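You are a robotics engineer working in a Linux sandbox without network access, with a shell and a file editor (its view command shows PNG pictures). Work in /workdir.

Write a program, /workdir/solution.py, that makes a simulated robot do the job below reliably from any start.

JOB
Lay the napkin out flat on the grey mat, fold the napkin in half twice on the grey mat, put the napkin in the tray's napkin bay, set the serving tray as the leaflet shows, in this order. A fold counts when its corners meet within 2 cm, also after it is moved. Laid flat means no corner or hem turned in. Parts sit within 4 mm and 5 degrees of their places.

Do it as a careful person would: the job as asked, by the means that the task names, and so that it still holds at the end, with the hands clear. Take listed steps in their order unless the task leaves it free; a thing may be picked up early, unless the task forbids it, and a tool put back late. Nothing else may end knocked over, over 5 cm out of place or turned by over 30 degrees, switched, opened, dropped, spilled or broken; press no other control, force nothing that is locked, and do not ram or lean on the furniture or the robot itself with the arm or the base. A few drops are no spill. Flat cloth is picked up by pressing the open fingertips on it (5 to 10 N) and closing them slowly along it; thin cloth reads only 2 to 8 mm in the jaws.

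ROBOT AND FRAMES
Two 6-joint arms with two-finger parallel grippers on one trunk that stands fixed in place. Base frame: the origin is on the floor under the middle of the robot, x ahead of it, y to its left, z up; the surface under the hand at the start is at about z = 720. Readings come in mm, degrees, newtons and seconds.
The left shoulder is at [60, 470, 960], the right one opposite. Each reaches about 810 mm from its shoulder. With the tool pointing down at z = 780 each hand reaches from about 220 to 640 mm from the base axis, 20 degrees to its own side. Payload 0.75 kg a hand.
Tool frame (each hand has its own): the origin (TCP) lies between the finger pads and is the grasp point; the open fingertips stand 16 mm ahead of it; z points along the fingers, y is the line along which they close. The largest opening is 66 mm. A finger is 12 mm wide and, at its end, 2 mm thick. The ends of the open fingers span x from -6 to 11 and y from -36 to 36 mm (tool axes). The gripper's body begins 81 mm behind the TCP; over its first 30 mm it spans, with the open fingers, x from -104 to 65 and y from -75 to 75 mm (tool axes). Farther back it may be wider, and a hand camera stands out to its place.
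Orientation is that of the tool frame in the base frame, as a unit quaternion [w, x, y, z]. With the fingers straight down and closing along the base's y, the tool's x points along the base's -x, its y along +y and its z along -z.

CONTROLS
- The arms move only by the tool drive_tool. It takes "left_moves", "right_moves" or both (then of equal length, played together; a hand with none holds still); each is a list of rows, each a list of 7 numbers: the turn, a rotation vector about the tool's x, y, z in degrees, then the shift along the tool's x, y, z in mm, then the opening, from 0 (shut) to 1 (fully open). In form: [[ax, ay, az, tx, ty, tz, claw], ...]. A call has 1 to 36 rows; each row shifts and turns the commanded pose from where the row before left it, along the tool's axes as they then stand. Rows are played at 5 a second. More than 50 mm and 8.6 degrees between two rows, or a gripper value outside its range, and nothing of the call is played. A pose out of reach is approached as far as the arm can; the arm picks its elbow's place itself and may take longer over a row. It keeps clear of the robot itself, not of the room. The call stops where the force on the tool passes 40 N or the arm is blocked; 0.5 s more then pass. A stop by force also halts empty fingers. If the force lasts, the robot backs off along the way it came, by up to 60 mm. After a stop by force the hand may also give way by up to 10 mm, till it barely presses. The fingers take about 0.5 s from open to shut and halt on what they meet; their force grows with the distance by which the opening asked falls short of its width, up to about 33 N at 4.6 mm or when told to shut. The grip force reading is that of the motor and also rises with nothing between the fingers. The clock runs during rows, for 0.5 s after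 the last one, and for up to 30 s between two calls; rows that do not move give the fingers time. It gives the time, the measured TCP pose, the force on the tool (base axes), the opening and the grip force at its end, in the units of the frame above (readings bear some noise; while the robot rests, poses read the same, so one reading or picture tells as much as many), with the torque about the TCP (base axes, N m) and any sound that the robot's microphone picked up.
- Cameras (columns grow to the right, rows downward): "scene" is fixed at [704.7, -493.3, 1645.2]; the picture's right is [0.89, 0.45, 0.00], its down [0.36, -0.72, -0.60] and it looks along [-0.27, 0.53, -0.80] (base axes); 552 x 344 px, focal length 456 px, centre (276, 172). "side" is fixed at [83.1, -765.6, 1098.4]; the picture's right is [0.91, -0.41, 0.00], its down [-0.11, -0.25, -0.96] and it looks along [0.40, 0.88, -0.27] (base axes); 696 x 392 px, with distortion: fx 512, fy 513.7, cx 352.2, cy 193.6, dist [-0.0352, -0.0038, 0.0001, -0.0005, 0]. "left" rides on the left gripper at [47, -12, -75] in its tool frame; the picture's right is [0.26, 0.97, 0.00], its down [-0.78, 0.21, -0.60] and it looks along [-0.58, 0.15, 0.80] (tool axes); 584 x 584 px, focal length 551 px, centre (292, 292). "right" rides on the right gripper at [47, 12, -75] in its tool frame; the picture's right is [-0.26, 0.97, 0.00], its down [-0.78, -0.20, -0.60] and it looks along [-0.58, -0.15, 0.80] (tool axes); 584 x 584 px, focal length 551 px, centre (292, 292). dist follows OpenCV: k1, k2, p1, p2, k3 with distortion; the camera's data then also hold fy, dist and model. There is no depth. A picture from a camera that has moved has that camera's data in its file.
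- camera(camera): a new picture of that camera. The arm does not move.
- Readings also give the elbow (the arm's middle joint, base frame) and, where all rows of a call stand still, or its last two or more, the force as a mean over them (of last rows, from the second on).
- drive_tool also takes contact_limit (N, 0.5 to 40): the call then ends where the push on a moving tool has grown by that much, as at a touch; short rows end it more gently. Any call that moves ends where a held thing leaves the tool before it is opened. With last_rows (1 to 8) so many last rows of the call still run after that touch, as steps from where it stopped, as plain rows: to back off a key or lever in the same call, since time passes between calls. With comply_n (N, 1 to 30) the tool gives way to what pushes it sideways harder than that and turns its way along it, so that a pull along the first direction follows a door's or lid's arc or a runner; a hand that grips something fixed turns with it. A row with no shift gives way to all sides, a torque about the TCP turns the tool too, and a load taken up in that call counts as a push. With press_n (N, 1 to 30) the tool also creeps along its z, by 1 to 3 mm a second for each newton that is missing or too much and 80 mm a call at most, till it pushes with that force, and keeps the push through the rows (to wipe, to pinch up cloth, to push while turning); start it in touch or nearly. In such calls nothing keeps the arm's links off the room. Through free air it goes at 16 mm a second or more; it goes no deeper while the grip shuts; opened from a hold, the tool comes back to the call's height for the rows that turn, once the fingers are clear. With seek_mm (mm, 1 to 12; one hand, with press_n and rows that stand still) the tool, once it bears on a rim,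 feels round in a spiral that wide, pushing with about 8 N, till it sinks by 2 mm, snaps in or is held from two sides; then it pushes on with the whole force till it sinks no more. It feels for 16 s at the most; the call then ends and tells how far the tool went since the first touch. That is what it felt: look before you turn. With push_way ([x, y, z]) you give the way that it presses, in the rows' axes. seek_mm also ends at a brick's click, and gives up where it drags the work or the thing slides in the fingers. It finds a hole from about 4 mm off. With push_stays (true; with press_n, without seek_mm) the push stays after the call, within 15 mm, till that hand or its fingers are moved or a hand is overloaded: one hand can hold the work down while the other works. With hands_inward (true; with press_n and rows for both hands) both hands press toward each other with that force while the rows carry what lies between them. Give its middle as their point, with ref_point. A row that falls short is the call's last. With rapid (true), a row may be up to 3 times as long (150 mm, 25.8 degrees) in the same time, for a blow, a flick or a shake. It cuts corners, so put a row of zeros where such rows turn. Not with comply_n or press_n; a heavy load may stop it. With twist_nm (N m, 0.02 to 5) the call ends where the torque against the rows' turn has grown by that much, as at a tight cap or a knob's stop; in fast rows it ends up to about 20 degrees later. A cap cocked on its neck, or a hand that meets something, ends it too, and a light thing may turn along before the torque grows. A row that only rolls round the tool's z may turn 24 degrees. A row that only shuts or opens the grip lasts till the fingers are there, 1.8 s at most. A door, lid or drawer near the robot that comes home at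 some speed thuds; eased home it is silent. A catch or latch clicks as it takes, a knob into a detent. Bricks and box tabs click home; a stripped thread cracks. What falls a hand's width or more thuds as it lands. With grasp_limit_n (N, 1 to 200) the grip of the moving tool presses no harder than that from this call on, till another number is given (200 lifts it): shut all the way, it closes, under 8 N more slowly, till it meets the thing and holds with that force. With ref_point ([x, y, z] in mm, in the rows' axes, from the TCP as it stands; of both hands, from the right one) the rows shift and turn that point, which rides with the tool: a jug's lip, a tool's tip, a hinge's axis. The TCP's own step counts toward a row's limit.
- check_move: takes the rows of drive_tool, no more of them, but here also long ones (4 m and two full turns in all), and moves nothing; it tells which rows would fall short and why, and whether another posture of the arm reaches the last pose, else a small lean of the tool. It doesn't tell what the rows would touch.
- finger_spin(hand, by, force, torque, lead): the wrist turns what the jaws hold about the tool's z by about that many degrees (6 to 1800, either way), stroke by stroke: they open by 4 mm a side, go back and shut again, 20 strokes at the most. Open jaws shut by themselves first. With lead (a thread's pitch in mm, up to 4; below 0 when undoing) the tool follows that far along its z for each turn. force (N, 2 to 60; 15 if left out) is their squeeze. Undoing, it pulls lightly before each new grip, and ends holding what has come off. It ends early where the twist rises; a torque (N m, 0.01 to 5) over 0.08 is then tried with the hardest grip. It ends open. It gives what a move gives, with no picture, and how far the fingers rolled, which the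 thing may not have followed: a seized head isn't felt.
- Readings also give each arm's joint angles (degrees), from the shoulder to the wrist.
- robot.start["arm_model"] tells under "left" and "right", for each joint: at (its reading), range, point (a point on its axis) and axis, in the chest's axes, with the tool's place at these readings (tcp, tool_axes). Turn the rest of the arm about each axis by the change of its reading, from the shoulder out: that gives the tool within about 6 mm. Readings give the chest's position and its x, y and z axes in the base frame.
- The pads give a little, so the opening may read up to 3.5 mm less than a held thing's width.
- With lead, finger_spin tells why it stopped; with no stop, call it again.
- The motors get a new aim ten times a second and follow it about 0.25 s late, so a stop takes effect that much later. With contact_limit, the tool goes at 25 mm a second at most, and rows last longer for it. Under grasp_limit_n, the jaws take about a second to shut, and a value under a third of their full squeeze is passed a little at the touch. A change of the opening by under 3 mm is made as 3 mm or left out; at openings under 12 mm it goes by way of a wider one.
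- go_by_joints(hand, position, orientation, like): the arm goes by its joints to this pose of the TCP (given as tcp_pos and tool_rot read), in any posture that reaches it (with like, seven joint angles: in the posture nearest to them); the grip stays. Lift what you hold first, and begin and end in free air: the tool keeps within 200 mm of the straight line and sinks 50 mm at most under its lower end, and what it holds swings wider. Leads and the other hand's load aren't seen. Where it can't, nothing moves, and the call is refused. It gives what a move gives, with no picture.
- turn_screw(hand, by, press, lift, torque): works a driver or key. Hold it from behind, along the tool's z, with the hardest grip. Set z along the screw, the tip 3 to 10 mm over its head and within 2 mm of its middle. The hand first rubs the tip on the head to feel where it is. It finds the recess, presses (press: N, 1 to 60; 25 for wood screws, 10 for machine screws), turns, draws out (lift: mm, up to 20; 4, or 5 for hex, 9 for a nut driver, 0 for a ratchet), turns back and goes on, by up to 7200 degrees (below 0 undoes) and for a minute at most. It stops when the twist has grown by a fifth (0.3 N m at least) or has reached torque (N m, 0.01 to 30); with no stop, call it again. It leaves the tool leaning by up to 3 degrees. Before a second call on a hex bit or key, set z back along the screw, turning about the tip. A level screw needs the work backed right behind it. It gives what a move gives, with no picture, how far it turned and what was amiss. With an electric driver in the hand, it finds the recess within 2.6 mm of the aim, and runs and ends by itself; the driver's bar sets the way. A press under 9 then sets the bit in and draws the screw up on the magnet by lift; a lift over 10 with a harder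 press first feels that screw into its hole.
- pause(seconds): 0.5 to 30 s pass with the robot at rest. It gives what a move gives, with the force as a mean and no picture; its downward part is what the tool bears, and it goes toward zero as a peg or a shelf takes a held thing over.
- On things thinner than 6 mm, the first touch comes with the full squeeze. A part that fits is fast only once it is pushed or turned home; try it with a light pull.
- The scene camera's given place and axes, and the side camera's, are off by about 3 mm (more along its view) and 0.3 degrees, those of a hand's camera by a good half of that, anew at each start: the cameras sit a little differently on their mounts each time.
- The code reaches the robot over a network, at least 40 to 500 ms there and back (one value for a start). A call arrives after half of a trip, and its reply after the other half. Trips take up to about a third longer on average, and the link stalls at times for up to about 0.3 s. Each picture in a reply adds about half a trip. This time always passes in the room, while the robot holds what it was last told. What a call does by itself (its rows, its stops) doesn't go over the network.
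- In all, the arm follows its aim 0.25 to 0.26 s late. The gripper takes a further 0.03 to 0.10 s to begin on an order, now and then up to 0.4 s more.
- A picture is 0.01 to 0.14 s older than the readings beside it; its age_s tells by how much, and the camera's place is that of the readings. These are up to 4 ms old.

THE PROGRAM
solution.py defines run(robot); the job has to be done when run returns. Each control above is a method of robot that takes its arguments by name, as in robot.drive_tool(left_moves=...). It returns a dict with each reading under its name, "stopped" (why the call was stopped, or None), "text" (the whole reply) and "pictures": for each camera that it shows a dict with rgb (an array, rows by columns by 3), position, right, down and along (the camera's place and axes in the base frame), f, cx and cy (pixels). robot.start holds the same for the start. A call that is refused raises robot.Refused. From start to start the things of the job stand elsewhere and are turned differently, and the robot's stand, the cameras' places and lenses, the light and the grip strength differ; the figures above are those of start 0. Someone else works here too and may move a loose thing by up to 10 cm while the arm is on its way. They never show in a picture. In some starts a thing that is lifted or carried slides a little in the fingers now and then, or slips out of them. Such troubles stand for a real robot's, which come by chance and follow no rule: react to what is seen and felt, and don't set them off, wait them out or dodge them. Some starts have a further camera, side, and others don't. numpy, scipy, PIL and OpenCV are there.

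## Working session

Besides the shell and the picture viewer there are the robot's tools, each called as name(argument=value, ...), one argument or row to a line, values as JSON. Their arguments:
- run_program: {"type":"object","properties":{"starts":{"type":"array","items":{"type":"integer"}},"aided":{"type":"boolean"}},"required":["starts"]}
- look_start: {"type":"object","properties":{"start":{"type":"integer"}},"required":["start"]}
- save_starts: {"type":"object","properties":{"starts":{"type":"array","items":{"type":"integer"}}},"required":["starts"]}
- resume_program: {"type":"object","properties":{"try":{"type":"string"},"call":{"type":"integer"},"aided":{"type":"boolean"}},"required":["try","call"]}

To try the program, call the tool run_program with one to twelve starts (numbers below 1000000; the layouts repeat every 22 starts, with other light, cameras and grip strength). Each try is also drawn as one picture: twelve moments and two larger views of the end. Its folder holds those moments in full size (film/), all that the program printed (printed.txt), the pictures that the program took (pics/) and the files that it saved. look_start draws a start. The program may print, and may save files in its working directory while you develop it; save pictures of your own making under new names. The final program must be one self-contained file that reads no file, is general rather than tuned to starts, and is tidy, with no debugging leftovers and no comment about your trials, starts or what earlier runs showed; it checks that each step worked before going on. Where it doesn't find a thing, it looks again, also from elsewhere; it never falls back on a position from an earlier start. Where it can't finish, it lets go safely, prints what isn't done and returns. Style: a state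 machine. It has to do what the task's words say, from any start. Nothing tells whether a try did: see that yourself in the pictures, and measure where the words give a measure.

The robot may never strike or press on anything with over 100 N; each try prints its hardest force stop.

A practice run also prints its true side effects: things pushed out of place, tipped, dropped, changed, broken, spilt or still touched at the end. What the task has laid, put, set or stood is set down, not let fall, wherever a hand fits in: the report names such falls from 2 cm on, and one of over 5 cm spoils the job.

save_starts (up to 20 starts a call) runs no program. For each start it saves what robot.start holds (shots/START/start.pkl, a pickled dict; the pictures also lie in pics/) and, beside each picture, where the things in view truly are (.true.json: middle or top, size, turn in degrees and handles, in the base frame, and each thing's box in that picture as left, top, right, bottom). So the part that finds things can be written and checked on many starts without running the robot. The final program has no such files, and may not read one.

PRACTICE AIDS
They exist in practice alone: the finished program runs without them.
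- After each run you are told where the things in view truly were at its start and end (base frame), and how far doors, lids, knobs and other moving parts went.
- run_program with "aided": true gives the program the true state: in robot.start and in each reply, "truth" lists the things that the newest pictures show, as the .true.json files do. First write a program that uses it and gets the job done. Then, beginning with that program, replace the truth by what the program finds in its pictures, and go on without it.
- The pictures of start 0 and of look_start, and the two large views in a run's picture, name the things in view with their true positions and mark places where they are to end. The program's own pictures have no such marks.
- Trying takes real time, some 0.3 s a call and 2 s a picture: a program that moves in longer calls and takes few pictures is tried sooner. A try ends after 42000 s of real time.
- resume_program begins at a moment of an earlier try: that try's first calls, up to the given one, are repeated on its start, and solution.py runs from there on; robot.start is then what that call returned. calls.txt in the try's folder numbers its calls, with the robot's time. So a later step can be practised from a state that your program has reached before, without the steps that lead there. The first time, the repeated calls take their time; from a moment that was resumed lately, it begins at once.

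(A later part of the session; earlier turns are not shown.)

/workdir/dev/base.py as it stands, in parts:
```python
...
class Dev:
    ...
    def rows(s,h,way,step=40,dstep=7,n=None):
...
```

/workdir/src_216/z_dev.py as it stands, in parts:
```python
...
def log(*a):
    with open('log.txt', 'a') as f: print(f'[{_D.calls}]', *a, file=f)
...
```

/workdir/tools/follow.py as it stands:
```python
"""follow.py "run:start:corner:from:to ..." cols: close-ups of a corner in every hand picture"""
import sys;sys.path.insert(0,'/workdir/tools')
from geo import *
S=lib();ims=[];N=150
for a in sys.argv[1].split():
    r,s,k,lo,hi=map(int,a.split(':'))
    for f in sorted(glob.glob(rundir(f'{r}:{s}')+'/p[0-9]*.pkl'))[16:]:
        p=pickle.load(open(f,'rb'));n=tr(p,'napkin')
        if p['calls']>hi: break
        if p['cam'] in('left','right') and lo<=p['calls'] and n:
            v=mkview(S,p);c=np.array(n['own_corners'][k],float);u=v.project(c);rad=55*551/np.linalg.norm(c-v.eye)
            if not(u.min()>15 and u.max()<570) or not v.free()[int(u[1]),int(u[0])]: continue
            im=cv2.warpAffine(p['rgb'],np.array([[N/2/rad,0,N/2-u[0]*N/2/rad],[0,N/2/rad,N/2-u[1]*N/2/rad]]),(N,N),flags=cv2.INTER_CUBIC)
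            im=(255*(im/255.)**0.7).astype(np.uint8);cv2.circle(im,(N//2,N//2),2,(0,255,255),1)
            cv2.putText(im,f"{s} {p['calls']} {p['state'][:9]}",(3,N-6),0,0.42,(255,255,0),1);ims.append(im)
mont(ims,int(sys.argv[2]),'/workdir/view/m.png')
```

View /workdir/view/m.png

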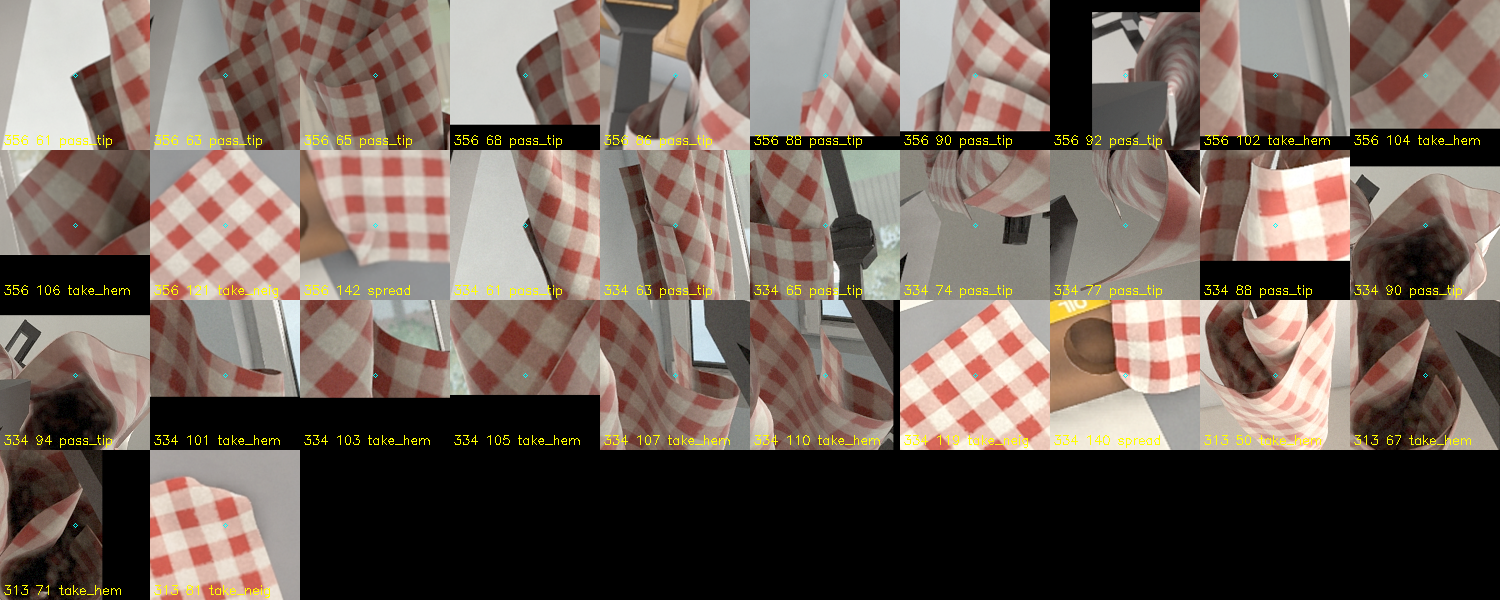

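```bash
cd /workdir; cat > /tmp/c5.py <<'E'
import glob,numpy as np,re
n=np.linalg.norm;rows=[]
f=lambda x:','.join(str(int(round(v))) for v in x)
def own(c):
    d=c[:2]-[60,-470];return np.array([np.degrees(np.arctan2(d[1],d[0])),n(d),c[2]-720])
for r in (214,216,218,219):
  for d in sorted(glob.glob(f'/workdir/runs/{r}_start*')):
    st='';o=None
    for l in open(d+'/log.txt'):
        if '] == ' in l:
            new=l.split()[2]
            if o and new not in('take_neighbour','lay_flat','spread'):
                dg=n(last[a]-last[b]) if st=='spread' else -1
                rows.append((dg,d.split('/')[-1].replace('_start',':')+' '+' '.join(o)+f" => {dg:.0f}"));o=None
            st=new
        if o and '   corner [' in l: o.append('cut'+l.split('cut')[1].split()[0])
        if o and 'pinch [' in l and st=='take_neighbour': o.append('w'+l.split(' w ')[1].split()[0])
        if ' NAP [' in l:
            c=np.array(eval(l.split('NAP')[1].split('open')[0]),float)
            if 'hung NAP' in l:
                k=min(np.argsort(-c[:,2])[:2],key=lambda i:c[i,1]);a,b=sorted([(k+1)%4,(k+3)%4]);o=[f"R{k} hung {a}({f(own(c[a]))}) {b}({f(own(c[b]))})"]
            if o and st=='take_neighbour': e=own(c[b])-own(c[a]);o.append(f"lies d({e[0]*16.6:.0f},{e[1]:.0f}) z{c[a,2]-720:.0f},{c[b,2]-720:.0f}")
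            if o and 'curtain' in l: o.append(f"L{a if c[a,2]>c[b,2] else b}")
            last=c
for _,t in sorted(rows): print(t)
E
python3 /tmp/c5.py
```

```text
214:45 R2 hung 1(69,784,232) 3(68,824,79) lies d(69,21) z51,1 cut28 => -1
214:73 R2 hung 1(69,776,220) 3(69,849,49) lies d(112,52) z56,0 cut22 w20.5 L1 => -1
214:74 R2 hung 1(70,898,221) 3(72,878,238) lies d(25,-23) z58,89 cut28 => -1
214:75 R2 hung 1(68,776,203) 3(69,837,64) lies d(115,49) z42,2 cut27 => -1
214:76 R0 hung 1(73,944,65) 3(72,985,48) lies d(2,44) z5,1 cut33 => -1
214:76 R0 hung 1(74,904,103) 3(75,912,58) lies d(51,6) z23,6 cut4 => -1
214:76 R2 hung 1(72,879,236) 3(72,869,246) lies d(-44,-4) z81,90 cut26 => -1
216:129 R0 hung 1(71,804,38) 3(72,882,33) lies d(8,67) z7,6 cut23 => -1
216:129 R0 hung 1(72,854,42) 3(74,814,66) lies d(-0,-37) z20,10 cut29 => -1
216:129 R2 hung 1(72,870,36) 3(69,842,61) lies d(-147,-28) z3,7 cut5 => -1
216:129 R2 hung 1(74,910,91) 3(71,871,57) lies d(0,-24) z11,1 cut20 => -1
216:129 R3 hung 0(73,884,35) 2(75,829,68) lies d(4,-51) z2,20 cut31 => -1
216:171 R2 hung 1(72,806,131) 3(71,916,45) lies d(74,115) z1,1 cut30 => -1
216:98 R2 hung 1(74,977,74) 3(72,1016,51) lies d(-1,42) z1,1 cut32 => -1
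218:201 R3 hung 0(75,836,59) 2(76,886,38) => -1
218:217 R2 hung 1(72,994,35) 3(72,949,59) lies d(-14,-46) z1,1 cut32 => -1
218:230 R2 hung 1(71,956,61) 3(69,876,249) lies d(-174,-44) z1,87 cut18 => -1
218:230 R2 hung 1(71,987,94) 3(70,1005,85) => -1
218:260 R1 hung 0(72,960,120) 2(71,1001,42) lies d(26,80) z7,1 cut31 => -1
218:268 R0 hung 1(75,874,27) 3(73,826,72) lies d(-95,-40) z1,2 cut3 w1.9 => -1
218:306 R2 hung 1(75,850,65) 3(73,894,43) lies d(13,45) z4,1 cut27 => -1
219:322 R1 hung 0(73,871,68) 2(72,949,57) lies d(-22,82) z1,5 cut6 w3.1 => -1
219:339 R2 hung 1(74,802,245) 3(74,796,249) lies d(-2,-6) z80,89 cut25 => -1
219:377 R2 hung 1(74,830,69) 3(72,881,42) lies d(13,60) z1,1 cut36 => -1
219:391 R2 hung 1(71,953,127) 3(72,971,146) lies d(-20,19) z1,1 cut17 w2.2 L1 => -1
219:391 R2 hung 1(72,779,263) 3(74,809,179) lies d(67,3) z97,19 cut26 => -1
219:361 R0 hung 1(72,912,92) 3(73,912,90) lies d(9,1) z8,18 cut9 w3.0 L1 => 25
219:391 R2 hung 1(73,948,111) 3(72,964,132) lies d(-49,17) z4,1 cut5 w0.0 w9.2 L3 => 26
214:75 R2 hung 1(72,845,72) 3(71,833,69) lies d(20,-7) z1,1 cut9 w2.3 L1 => 31
219:391 R2 hung 1(75,860,80) 3(73,889,72) lies d(-27,31) z1,1 cut19 w0.0 w3.4 L3 => 37
219:361 R2 hung 1(75,864,72) 3(70,864,49) lies d(-67,4) z9,1 cut14 w3.5 L1 => 40
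214:75 R3 hung 0(71,871,34) 2(72,859,63) lies d(-30,-14) z2,1 cut6 w2.1 L0 => 409
219:345 R2 hung 1(72,910,22) 3(69,903,45) lies d(-118,-11) z1,1 cut6 w1.5 L1 => 437
219:377 R0 hung 1(73,851,69) 3(73,840,77) lies d(-17,-8) z6,2 cut7 w1.6 L1 => 449
214:75 R2 hung 1(72,914,161) 3(72,920,126) lies d(36,9) z1,1 cut15 w2.0 L3 => 474
219:313 R2 hung 1(72,972,44) 3(71,981,43) lies d(-8,9) z2,1 cut26 w3.0 L3 => 480
219:313 R2 hung 1(71,998,94) 3(71,1001,82) lies d(12,-7) z1,1 cut25 w1.8 L3 => 482
219:356 R2 hung 1(73,906,69) 3(71,890,111) lies d(-83,-20) z7,1 cut7 w2.0 L1 => 486
218:230 R2 hung 1(72,1026,94) 3(71,1009,106) lies d(-50,-19) z1,1 cut16 w2.2 L1 => 486
219:356 R2 hung 1(75,866,30) 3(73,867,52) lies d(-83,0) z1,1 cut4 w2.4 L1 => 492
216:106 R2 hung 1(75,936,74) 3(70,941,48) lies d(-95,4) z12,2 cut5 w1.6 L1 => 498
218:268 R3 hung 0(72,830,49) 2(72,865,40) lies d(9,37) z2,5 cut16 w2.2 L2 => 499
219:377 R0 hung 1(73,901,112) 3(71,876,139) lies d(-79,-38) z3,1 cut8 w2.9 L1 => 501
216:98 R2 hung 1(73,1004,41) 3(72,976,64) lies d(-35,-26) z11,1 cut9 w2.2 L1 => 501
219:361 R0 hung 1(71,930,124) 3(73,927,124) lies d(49,-8) z1,12 cut12 w2.4 L3 => 501
214:47 R2 hung 1(72,884,30) 3(72,863,57) lies d(-72,-18) z1,0 cut4 w2.3 L1 => 502
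219:313 R3 hung 0(72,1004,46) 2(70,975,103) lies d(-95,-30) z2,4 cut7 w1.9 L0 => 503
216:106 R0 hung 1(71,1001,79) 3(72,1013,79) lies d(16,-11) z1,21 cut24 w1.6 L3 => 503
216:102 R2 hung 1(75,930,50) 3(72,897,62) lies d(-73,-35) z1,1 cut5 w2.3 L1 => 503
219:334 R2 hung 1(73,874,28) 3(72,853,60) lies d(-76,-19) z1,0 cut5 w1.9 L1 => 504
218:268 R2 hung 1(74,880,30) 3(73,876,49) lies d(-56,-3) z2,0 cut6 w1.9 L1 => 505
216:121 R2 hung 1(73,943,41) 3(73,891,57) lies d(-49,-48) z1,0 cut5 w1.9 L1 => 510
218:176 R1 hung 0(72,915,162) 2(72,1035,70) lies d(89,120) z7,8 cut3 w2.2 L2 => 511
219:383 R2 hung 1(72,902,28) 3(69,870,64) lies d(-135,-64) z3,1 cut4 w2.1 L1 => 512
218:190 R1 hung 0(71,873,63) 2(73,938,58) lies d(14,52) z1,1 cut22 w2.0 L2 => 512
218:217 R2 hung 1(71,1006,86) 3(72,1030,69) lies d(42,24) z1,9 cut10 w1.6 L3 => 513
218:251 R2 hung 1(75,909,31) 3(73,795,252) lies d(-245,-80) z1,86 cut5 w1.4 L1 => 513
214:44 R1 hung 0(71,903,229) 2(72,1035,72) lies d(157,134) z16,6 cut7 w2.0 L2 => 513
218:251 R1 hung 0(73,942,56) 2(71,924,83) lies d(-28,-25) z5,1 cut6 w2.5 L0 => 515
214:77 R1 hung 0(74,923,38) 2(71,883,63) lies d(-78,-30) z1,1 cut6 w2.1 L0 => 515
219:309 R1 hung 0(73,864,52) 2(73,863,38) lies d(35,-9) z1,1 cut4 w2.1 L2 => 516
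216:162 R2 hung 1(72,998,19) 3(67,932,64) lies d(-163,-60) z1,1 cut5 w1.9 L1 => 516
218:217 R1 hung 0(74,997,43) 2(73,907,50) lies d(12,-80) z1,2 cut8 w1.9 L2 => 518
218:291 R2 hung 1(74,949,57) 3(68,954,43) lies d(-108,-18) z1,1 cut4 w2.2 L1 => 518
219:322 R2 hung 1(75,863,70) 3(67,876,59) lies d(-153,-16) z1,1 cut4 w2.0 L1 => 519
214:49 R2 hung 1(71,985,31) 3(68,963,59) lies d(-133,-44) z2,2 cut5 w1.9 L1 => 519
216:171 R0 hung 1(72,947,57) 3(73,931,89) lies d(-23,-23) z1,6 cut4 w2.1 L1 => 520
214:73 R3 hung 0(74,844,65) 2(75,894,41) lies d(13,56) z2,4 cut25 w2.2 L2 => 520
218:227 R2 hung 1(74,875,28) 3(68,835,46) lies d(-173,-41) z1,1 cut5 w1.8 L1 => 520
218:176 R2 hung 1(72,984,26) 3(74,854,227) lies d(-158,-99) z1,79 cut5 w2.0 L1 => 520
216:167 R2 hung 1(73,896,34) 3(73,908,36) lies d(8,7) z1,1 cut6 w2.1 L3 => 521
219:368 R1 hung 0(73,839,61) 2(72,909,53) lies d(-25,68) z1,5 cut14 w3.0 L0 => 521
214:72 R2 hung 1(76,861,34) 3(68,846,59) lies d(-182,-35) z2,1 cut4 w1.7 L1 => 521
214:77 R2 hung 1(71,901,20) 3(72,878,67) lies d(-46,-28) z4,10 cut6 w2.1 L1 => 521
219:345 R3 hung 0(73,923,29) 2(73,873,85) lies d(-48,-57) z1,3 cut7 w2.2 L0 => 521
219:368 R2 hung 1(73,866,29) 3(69,835,55) lies d(-135,-66) z1,1 cut4 w2.3 L1 => 521
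214:76 R0 hung 1(73,967,64) 3(72,980,34) lies d(28,19) z6,4 cut5 w2.2 L3 => 521
214:44 R2 hung 1(72,977,23) 3(70,963,52) lies d(-116,-24) z1,1 cut4 w1.7 L1 => 522
218:281 R2 hung 1(73,906,28) 3(69,879,53) lies d(-149,-46) z1,1 cut5 w2.2 L1 => 522
218:201 R2 hung 1(73,859,43) 3(74,883,48) lies d(19,13) z1,1 cut5 w2.0 L3 => 522
218:306 R1 hung 0(73,872,42) 2(73,840,83) lies d(-27,-43) z4,2 cut8 w1.5 L0 => 522
214:74 R0 hung 1(72,964,58) 3(72,991,29) lies d(24,33) z2,1 cut5 w1.6 L3 => 523
219:309 R2 hung 1(71,861,24) 3(69,851,58) lies d(-143,-29) z3,1 cut5 w2.3 L1 => 523
218:260 R2 hung 1(73,988,36) 3(69,960,45) lies d(-124,-34) z1,1 cut4 w2.0 L1 => 523
216:125 R2 hung 1(72,893,18) 3(67,855,72) lies d(-194,-57) z1,2 cut6 w1.9 L1 => 523
216:144 R2 hung 1(71,802,211) 3(72,920,68) lies d(189,99) z1,1 cut5 w2.1 L3 => 523
218:190 R2 hung 1(72,917,23) 3(72,787,250) lies d(-204,-123) z1,90 cut6 w2.0 L1 => 523
216:132 R2 hung 1(75,970,47) 3(72,867,241) lies d(-193,-73) z1,85 cut5 w2.3 L1 => 524
214:46 R2 hung 1(71,874,24) 3(69,858,55) lies d(-139,-30) z4,1 cut5 w1.8 L1 => 524
216:148 R2 hung 1(72,882,32) 3(75,765,246) lies d(-179,-98) z2,98 cut5 w1.6 L1 => 525
214:45 R3 hung 0(74,854,76) 2(75,893,40) lies d(31,44) z2,4 cut5 w2.2 L2 => 525
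218:251 R0 hung 1(71,871,223) 3(73,922,82) lies d(190,37) z8,3 cut4 w2.3 L3 => 525
219:383 R3 hung 0(72,911,31) 2(74,902,90) lies d(-56,-27) z5,3 cut8 w2.5 L0 => 525
216:171 R1 hung 0(75,928,35) 2(75,875,56) lies d(-17,-50) z1,1 cut15 w3.6 L0 => 526
219:339 R3 hung 0(74,924,41) 2(74,866,90) lies d(-33,-67) z1,7 cut5 w2.3 L0 => 527
216:106 R1 hung 0(73,994,62) 2(70,980,64) lies d(-49,-10) z1,1 cut7 w2.0 L0 => 528
218:230 R3 hung 0(72,983,68) 2(72,974,28) lies d(61,2) z1,3 cut5 w2.0 L2 => 528
214:48 R2 hung 1(73,839,64) 3(71,886,29) lies d(27,54) z3,3 cut7 w1.4 L3 => 528
218:291 R1 hung 0(73,962,52) 2(73,1007,43) lies d(4,46) z1,1 cut24 w1.1 L2 => 529
```

```bash
cd /workdir; sed -i 's/N=150/N=int(sys.argv[3]) if len(sys.argv)>3 else 150/; s/rad=55\*551/rad=42*551/' tools/follow.py; grep -E "== (take_hem|lay_double|pass_tip)" runs/219_start313/log.txt runs/218_start268/log.txt runs/218_start230/log.txt runs/219_start383/log.txt | sed 's/runs.//; s/.log.txt//; s/ t=.*//' | tr '\n' ' '; python3 tools/follow.py "219:313:3:172:192 219:334:3:314:331 219:356:3:250:253 219:334:3:265:280 216:121:3:215:290" 6 250
cat > /tmp/c6.py <<'E'
import glob,numpy as np,re
n=np.linalg.norm
for r in (214,216,218,219):
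  for d in sorted(glob.glob(f'/workdir/runs/{r}_start*')):
    st='';o=[];last=None
    for l in open(d+'/log.txt'):
        if '] == ' in l:
            if st=='spread' and last is not None:
                c=last;o.append(f"{np.argmin(c@[1,1,0])}{np.argmin(c@[1,-1,0])}:{n(c[0]-c[2]):.0f}/{n(c[1]-c[3]):.0f}");last=None
            st=l.split()[2]
        if ' NAP [' in l and st=='spread': last=np.array(eval(l.split('NAP')[1].split('open')[0]),float)
    if len(o)>1: print(d.split('/')[-1].replace('_start',':'),*o,end='; ')
E
echo; python3 /tmp/c6.py
```

```text
219_start313:[41] == take_hem 219_start313:[58] == take_hem 219_start313:[72] == lay_double 219_start313:[173] == take_hem 219_start313:[186] == lay_double 219_start313:[331] == take_hem 219_start313:[344] == lay_double 218_start268:[39] == take_hem 218_start268:[49] == take_hem 218_start268:[56] == pass_tip 218_start268:[81] == take_hem 218_start268:[81] == pass_tip 218_start268:[97] == take_hem 218_start268:[110] == lay_double 218_start268:[221] == take_hem 218_start268:[234] == lay_double 218_start268:[347] == take_hem 218_start268:[357] == take_hem 218_start268:[364] == pass_tip 218_start268:[388] == take_hem 218_start268:[388] == pass_tip 218_start268:[404] == take_hem 218_start268:[417] == lay_double 218_start230:[39] == take_hem 218_start230:[52] == lay_double 218_start230:[80] == take_hem 218_start230:[90] == take_hem 218_start230:[103] == lay_double 218_start230:[183] == take_hem 218_start230:[197] == lay_double 218_start230:[350] == take_hem 218_start230:[363] == lay_double 219_start383:[41] == take_hem 219_start383:[55] == lay_double 219_start383:[173] == take_hem 219_start383:[187] == lay_double 219_start383:[466] == take_hem 219_start383:[476] == take_hem 219_start383:[483] == pass_tip 219_start383:[499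] == take_hem 219_start383:[499] == pass_tip 
214:44 21:528/522 12:513/513; 214:45 32:525/521 32:519/525; 214:75 30:409/386 23:524/31 23:526/474; 214:77 21:530/521 10:515/525; 216:106 21:491/498 10:528/494 03:522/503; 216:171 10:526/524 01:527/520; 218:176 21:530/520 12:511/520; 218:190 21:531/523 12:512/523; 218:217 12:518/521 23:529/513; 218:230 32:528/497 21:526/486; 218:251 21:527/513 10:515/525 03:530/525; 218:268 21:526/505 32:499/442; 218:291 21:523/518 12:529/519; 219:309 21:530/523 12:516/527; 219:313 23:528/480 30:503/481 23:525/482; 219:345 21:527/437 30:521/523; 219:356 21:525/492 21:527/486; 219:361 21:492/40 03:512/25 03:523/501; 219:368 21:527/521 10:521/517; 219:377 01:524/449 01:528/501; 219:383 21:530/512 30:525/524; 219:391 21:496/37 21:530/26; 
```

View /workdir/view/m.png

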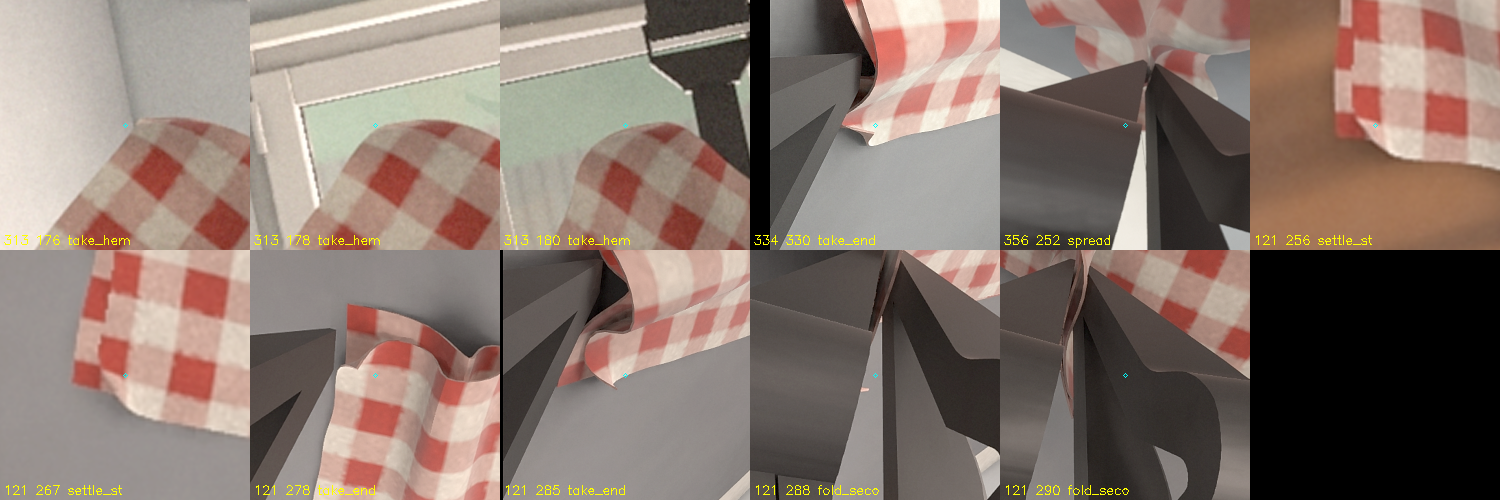

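```bash
cd /workdir; cat src/f_cloth.py
```

```text
# ------------------------------------------------------ handling the napkin

CLOTH = TABLE + 1       # where the fingertips meet flat cloth


class NapkinSteps:
    """The states that take the napkin from a heap to the tray's bay. Each returns the next one."""

    def look_down(self, spot, height=500.0, level=CLOTH, beyond=-np.inf, wide=False):
        """See the lying napkin from above: all of it that lies to the left of beyond."""
        arm, spot, views = self.left, at(spot, TABLE), []
        spots = [spot + heading(arm.azimuth(spot) + side) * 100 for side in (-90, 90)] if wide else [spot]
        while len(views) < len(spots):
            self.body.go(arm, arm.overlooking(spots[len(views)], height), speed=230)
            _D.tag = 'down'  #D
            views.append(self.body.view(arm))
            if len(views) == len(spots):
                napkin = Lying(views, level)
                hidden = napkin.hidden[napkin.hidden[:, 1] > beyond]
                if len(hidden) > 4 and len(views) < 6:
                    spots.append(at(hidden[np.argmax(norm(hidden[:, None] - spots).min(1))], TABLE))
        self.napkin_place = napkin.frame.middle
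        nap('   seen', False); log('   views', len(views), 'share', round(napkin.share, 2), 'size', napkin.frame.size, 'yaw', round(napkin.frame.yaw, 1), 'at', napkin.frame.middle[:2])  #D
        return napkin

    def look_round(self, arm, grip, level, distance):
        """See the lower end of the hanging napkin from three sides."""
        target = at(grip, level)
        stops = {angle: arm.sighting(target - heading(arm.azimuth(target) + angle) * distance, target)
                 for angle in range(-80, 81, 5)}
        stops = {angle: stop for angle, stop in stops.items() if stop and (90 if level > 1000 else 240) < stop[0][0] < 560}
        if not stops:
            raise Trouble("the hanging napkin cannot be looked at")
        least, most = min(stops) + 40, max(stops) - 40
        middle = np.clip(0, least, most) if least < most else (least + most) / 2
        views = []
        for angle in (middle - 40, middle, middle + 40):
            self.body.go(arm, stops[min(stops, key=lambda other: abs(other - angle))], speed=240)
            _D.tag = 'round!'  #D
            views.append(self.body.view(arm))
        hanging = Hanging(views, grip)
        nap('   hang', False); log('   grip', grip, 'tip', hanging.tip, hanging.sure)  #D
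        return hanging

    def rest(self, arm):
        return arm.aim((260, 300 * arm.side, 1050), 30, opening=JAW)

    def find_napkin(self):
        """Look for the napkin all over the table."""
        views = []
        for arm, ys in ((self.right, (-250, -50)), (self.left, (100, 350, 620))):
            self.body.go_both([self.rest(self.left)], [self.rest(self.right)], speed=230)
            for y in ys:
                self.body.go(arm, arm.overlooking(np.array([430, y, TABLE]), 500), speed=230)
                views.append(self.body.view(arm))
        self.napkin_place = Lying(views, TABLE + 15).frame.middle
        return "lift_napkin"

    def lift_napkin(self):
        """Pinch the napkin where it sticks out farthest, which is at a corner or near one."""
        body, left = self.body, self.left
        self.visits.clear()
        body.go(self.right, self.rest(self.right), speed=230)
        napkin = self.look_down(self.napkin_place, 420, BAY_FLOOR + 3)
        middle = napkin.points.mean(0)
        spots = napkin.points[napkin.depth(napkin.points) > (16 if self.tray.margin(middle) > 0 else 28)]
        awkward = ((self.bay.margin(spots) < 32) & (self.tray.margin(spots) > -40) | (spots[:, 0] < 250)
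                   | (norm((spots - left.shoulder)[:, :2]) > 650) | (norm(spots - self.missed) < 40))
        scores = (norm(spots - middle) if self.wanted is None else -norm(spots - self.wanted)) - 1000 * awkward
        spot = spots[scores.argmax()]
        if napkin.share > 0.6:
            # Held a little beside a corner, the napkin hangs with its side corners apart.
            spot = spots[np.argmax(scores - 1000 * (norm(spots - spot) < 25))]
        floor = BAY_FLOOR if self.bay.margin(spot) > 0 else TRAY_TOP if self.tray.margin(spot) > 0 else TABLE
        spot = self.missed = at(spot, floor + 1)
        body.pinch(left, spot, left.standing(spot, left.handy(spot, bearing(spot - middle), 50)), 40 if floor > TABLE else 58, within=5)
        self.missed, self.wanted = np.zeros(3), None
        body.go(left, left.aim(at(spot, TABLE + 120), 15), left.aim(at(middle, TABLE + 450), 60))
        self.napkin_place = np.array([360.0, 100.0, TABLE])
        return "take_hem"

    def hands(self):
        """The hand that holds the napkin, and the other one."""
        for arm in self.body.arms:
            if arm.holds:
                return arm, self.body.other(arm)
        raise Trouble("the napkin slipped from the hand")

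    def hang_up(self, holder, taker):
        """Hold the napkin so that its tip hangs before the other hand's camera, and see it there."""
        high = np.array([320.0, 130.0 * holder.side, 1400.0 if holder is self.left else 1560.0])
        self.body.move({holder: [holder.aim(high, 80)], taker: [self.rest(taker)]})
        for _ in range(2):
            try:
                hanging = self.look_round(taker, holder.place, 1100, 340)
                rise = min(1100 - hanging.tip[2], 1570 - high[2])
                if abs(rise) < 50 and hanging.sure:
                    return hanging
            except Trouble:
                rise = -150
            high = high + rise * UP
            self.body.go(holder, holder.aim(high, 80))
        return self.look_round(taker, holder.place, 1110, 340)

    def shake_out(self):
        """Shake the hanging napkin, in case its lower end is caught in a fold."""
        self.body.go(self.left, self.left.aim((360, 130, 1300), 75))
        self.body.shake(self.left, heading(self.left.azimuth(self.left.place) + 90) * 70)
        return "take_hem"

    def pass_tip(self):
        """Let the napkin hang from one hand, and take its lowest tip, a corner, with the other."""
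        body, (holder, taker) = self.body, self.hands()
        hanging, side = self.hang_up(holder, taker), holder.side
        spot = hanging.tip + np.clip(hanging.section(15)[0] - hanging.tip, -8, 15) * [0.7, 0.7, 1]
        half = hanging.section(27)[1]
        R = min((taker.nearest_attitude(spot - 25 * UP, 155, roll) for roll in (0, -30, 30, -55, 55)),
                key=lambda axes: max(abs(axes[:, 1] @ half), 12))
        log('   half', half, 'across', round(abs(R[:, 1] @ half)))  #D
        self.close_on(taker, spot - R[:, 2] * 3, R, R[:, 2] * 60 + 10 * UP)
        length, low, high = holder.place[2] - taker.place[2], taker.place, np.array([340.0, 40.0 * side, 1410.0])
        body.move({holder: [holder.aim(low + length * np.array([0, 0.65 * side, 0.4]), 60),
                            holder.aim(high + length * np.array([0, 0.6 * side, -0.55]), 50)],
                   taker: [taker.aim(low + [0, -20 * side, 40], 110), taker.aim(high, 90)]})
        body.grip(holder, JAW)
        body.go(holder, holder.aim(holder.place + [-30, 100 * side, -60], 50))
        return "take_hem"

    def close_on(self, arm, grip, R, way):
        """Come along a way to hanging cloth and close on it."""
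        lean, roll, side = arm.stance(grip, R)
        before = (grip - way, R if arm.reaches(grip - way, R) else arm.nearest_attitude(grip - way, lean, roll, side), JAW)
        self.body.go(arm, before)
        _D.tag = 'near!'; self.body.view(arm)  #D
        self.body.go(arm, (grip - unit(way) * 6, R, JAW), speed=120)
        self.body.settle(arm, grip, within=3)
        _D.tag = 'at!'; self.body.view(arm)  #D
        self.body.grip(arm, 0, 2)
        show(arm, '   closed')  #D
        if not arm.holds:
            self.body.go(arm, before)
            raise Trouble("the fingers missed the hanging napkin")

    def take_hem(self):
        """With one corner in the left hand, take a hem close to the opposite corner, where it hangs singly."""
        left, right = self.left, self.right
        if self.hands()[0] is right:
            return "pass_tip"
        self.body.go(left, left.aim((340, 40, 1460), 90))
        try:
            hanging = self.look_round(right, left.place, 980, 290)
        except Trouble:
            hanging = None
        if not hanging or left.place[2] - hanging.tip[2] < 1.17 * NAPKIN:
            return "pass_tip" if self.visits["shake_out"] else "shake_out"
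        middle, half = hanging.section(48)
        options = []
        for hem in (middle + half, middle - half):
            for off in range(-40, 41, 10):
                for lean in (115, 100, 85, 70):
                    yaw = bearing(middle - hem) + off
                    R = facing(yaw, lean)
                    grip = hanging.tip + (hem - hanging.tip) * 0.5 + R[:, 2] * 4
                    if right.reaches(grip, R) and right.reaches(grip - R[:, 2] * 70, R):
                        awkward = max(0, abs(wrap(yaw - right.azimuth(grip) - 10)) - 30)
                        options.append((abs(off) + 0.5 * (115 - lean) + 0.6 * awkward, grip, R))
        if not options:
            raise Trouble("no hem of the hanging napkin is within reach")
        _, grip, R = min(options, key=lambda option: option[0])
        log('   section', middle, half, 'grip', grip, 'yaw', round(bearing(R[:, 2])))  #D
        self.close_on(right, grip, R, R[:, 2] * 70)
        return "lay_double"

    def lay_double(self):
        """Lay the napkin down doubled on a slant, which leaves a neighbour of the right hand's corner bare."""
        body, left, right = self.body, self.left, self.right
        chord = min(norm(left.place - right.place), 456)
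        radius = 765 + np.clip(0.75 * (self.mat.middle[1] - 520), -120, 0)
        low = np.array([330.0, 20.0, 1020.0])
        lefts = [left.aim(low + (chord - 15) * unit([0.1, 0.4, 0.9]), 80),
                 left.aim(low + [0, 40, 10] + (chord - 15) * unit([0.2, 0.9, 0.5]), 50, -50)]
        rights = [right.rolled(low, 130, -80), right.rolled(low + [0, 40, 10], 110, -90)]
        for azimuth, height, slack in ((72, 315, 8), (68.5, 265, 8), (61, 140, 8), (57, 45, 36)):
            way = heading(azimuth)
            lefts.append(left.aim(at(right.shoulder + way * (radius + chord - slack), TABLE + height), 0, azimuth - 180))
            rights.append(right.rolled(at(right.shoulder + way * radius, TABLE + max(height, 180)), 70, -90))
        body.go_both(lefts[:3], rights[:3], speed=170)
        body.wait(0.5)
        nap('hung')  #D
        body.go_both(lefts[3:], rights[3:], speed=130)
        if not left.holds or not right.holds:
            raise Trouble("the napkin slipped from a hand")
        self.bare_side = bearing(left.tips - right.tips) + 118
        body.grip(left, JAW, 2)
        body.go(left, left.aim(left.place + [0, 30, 120]))
        return "take_neighbour"

    def take_neighbour(self):
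        body, left, right = self.body, self.left, self.right
        napkin = self.look_down(right.tips + heading(self.bare_side - 63) * 240, 400, beyond=np.inf)
        corner, hems, cut = napkin.corner(self.bare_side)
        held, free = sorted(hems, key=lambda hem: -hem @ unit(right.tips - corner))
        log('   corner', corner, 'cut', round(cut), 'apart', round(norm(corner - right.tips)), 'held', round(bearing(held)), round(bearing(right.tips - corner)))  #D
        spot = corner + free * 33 + held * 14
        if (cut > 26.5 or not 0.55 < norm(corner - right.tips) / NAPKIN < 1.1 or self.tray.margin(spot) > -32
                or held @ unit(at(right.tips - corner, 0)) < 0.9):
            self.wanted = corner + heading(self.bare_side - 30) * 150
            raise Trouble("no neighbouring corner lies bare")
        try:
            body.pinch(left, spot, left.standing(spot, bearing(held)), 40, within=4)
        except Trouble:
            spot = spot + free * 8 + held * 6
            body.pinch(left, spot, left.standing(spot, bearing(held)), 50, within=4)
        body.go(left, left.aim(left.place + 80 * UP + 20 * held, 0, bearing(held)), speed=120)
        return "lay_flat"

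    def lay_flat(self):
        """Hold the napkin up by two neighbouring corners and draw it down toward the robot."""
        body, left, right = self.body, self.left, self.right
        far, near = right.within_reach(min(645, self.mat.middle[0] + 150), 768), right.within_reach(312, 686)
        back = unit(at(far - near, 0))
        across = np.cross(UP, back)

        def pair(p, lean, roll, drop=0.0):
            return left.aim(p + across * 335 - drop * UP, 0, bearing(-across)), right.rolled(p, lean, roll)

        high = pair(far + 400 * UP, 70, -165)
        body.go_both([left.aim((520, 450, 1080), 0, -100), high[0]], [right.rolled((500, 120, 1100), 70, -130), high[1]], speed=170)
        body.wait(1.5)
        nap('curtain')  #D
        body.go_both(*zip(pair(far - back * 22 + 370 * UP, 70, -165), pair((far + near) / 2 + 200 * UP, 60, -160),
                          pair(near + back * 52 + 72 * UP, 48, -150, 15), pair(near + 42 * UP, 40, -150, 2)), speed=150)
        nap('laid')  #D
        if not left.holds or not right.holds:
            raise Trouble("the napkin slipped from a hand")
        body.grip(right, 30, 2)
        body.go(right, (right.place - right.pose[1][:, 2] * 90 - back * 20, None, None))
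        body.smooth_out(left, back * 14)
        body.go(right, self.rest(right), speed=230)
        self.napkin_place = near + (back + across) * NAPKIN / 2
        return "spread"

    def clearance(self, outline):
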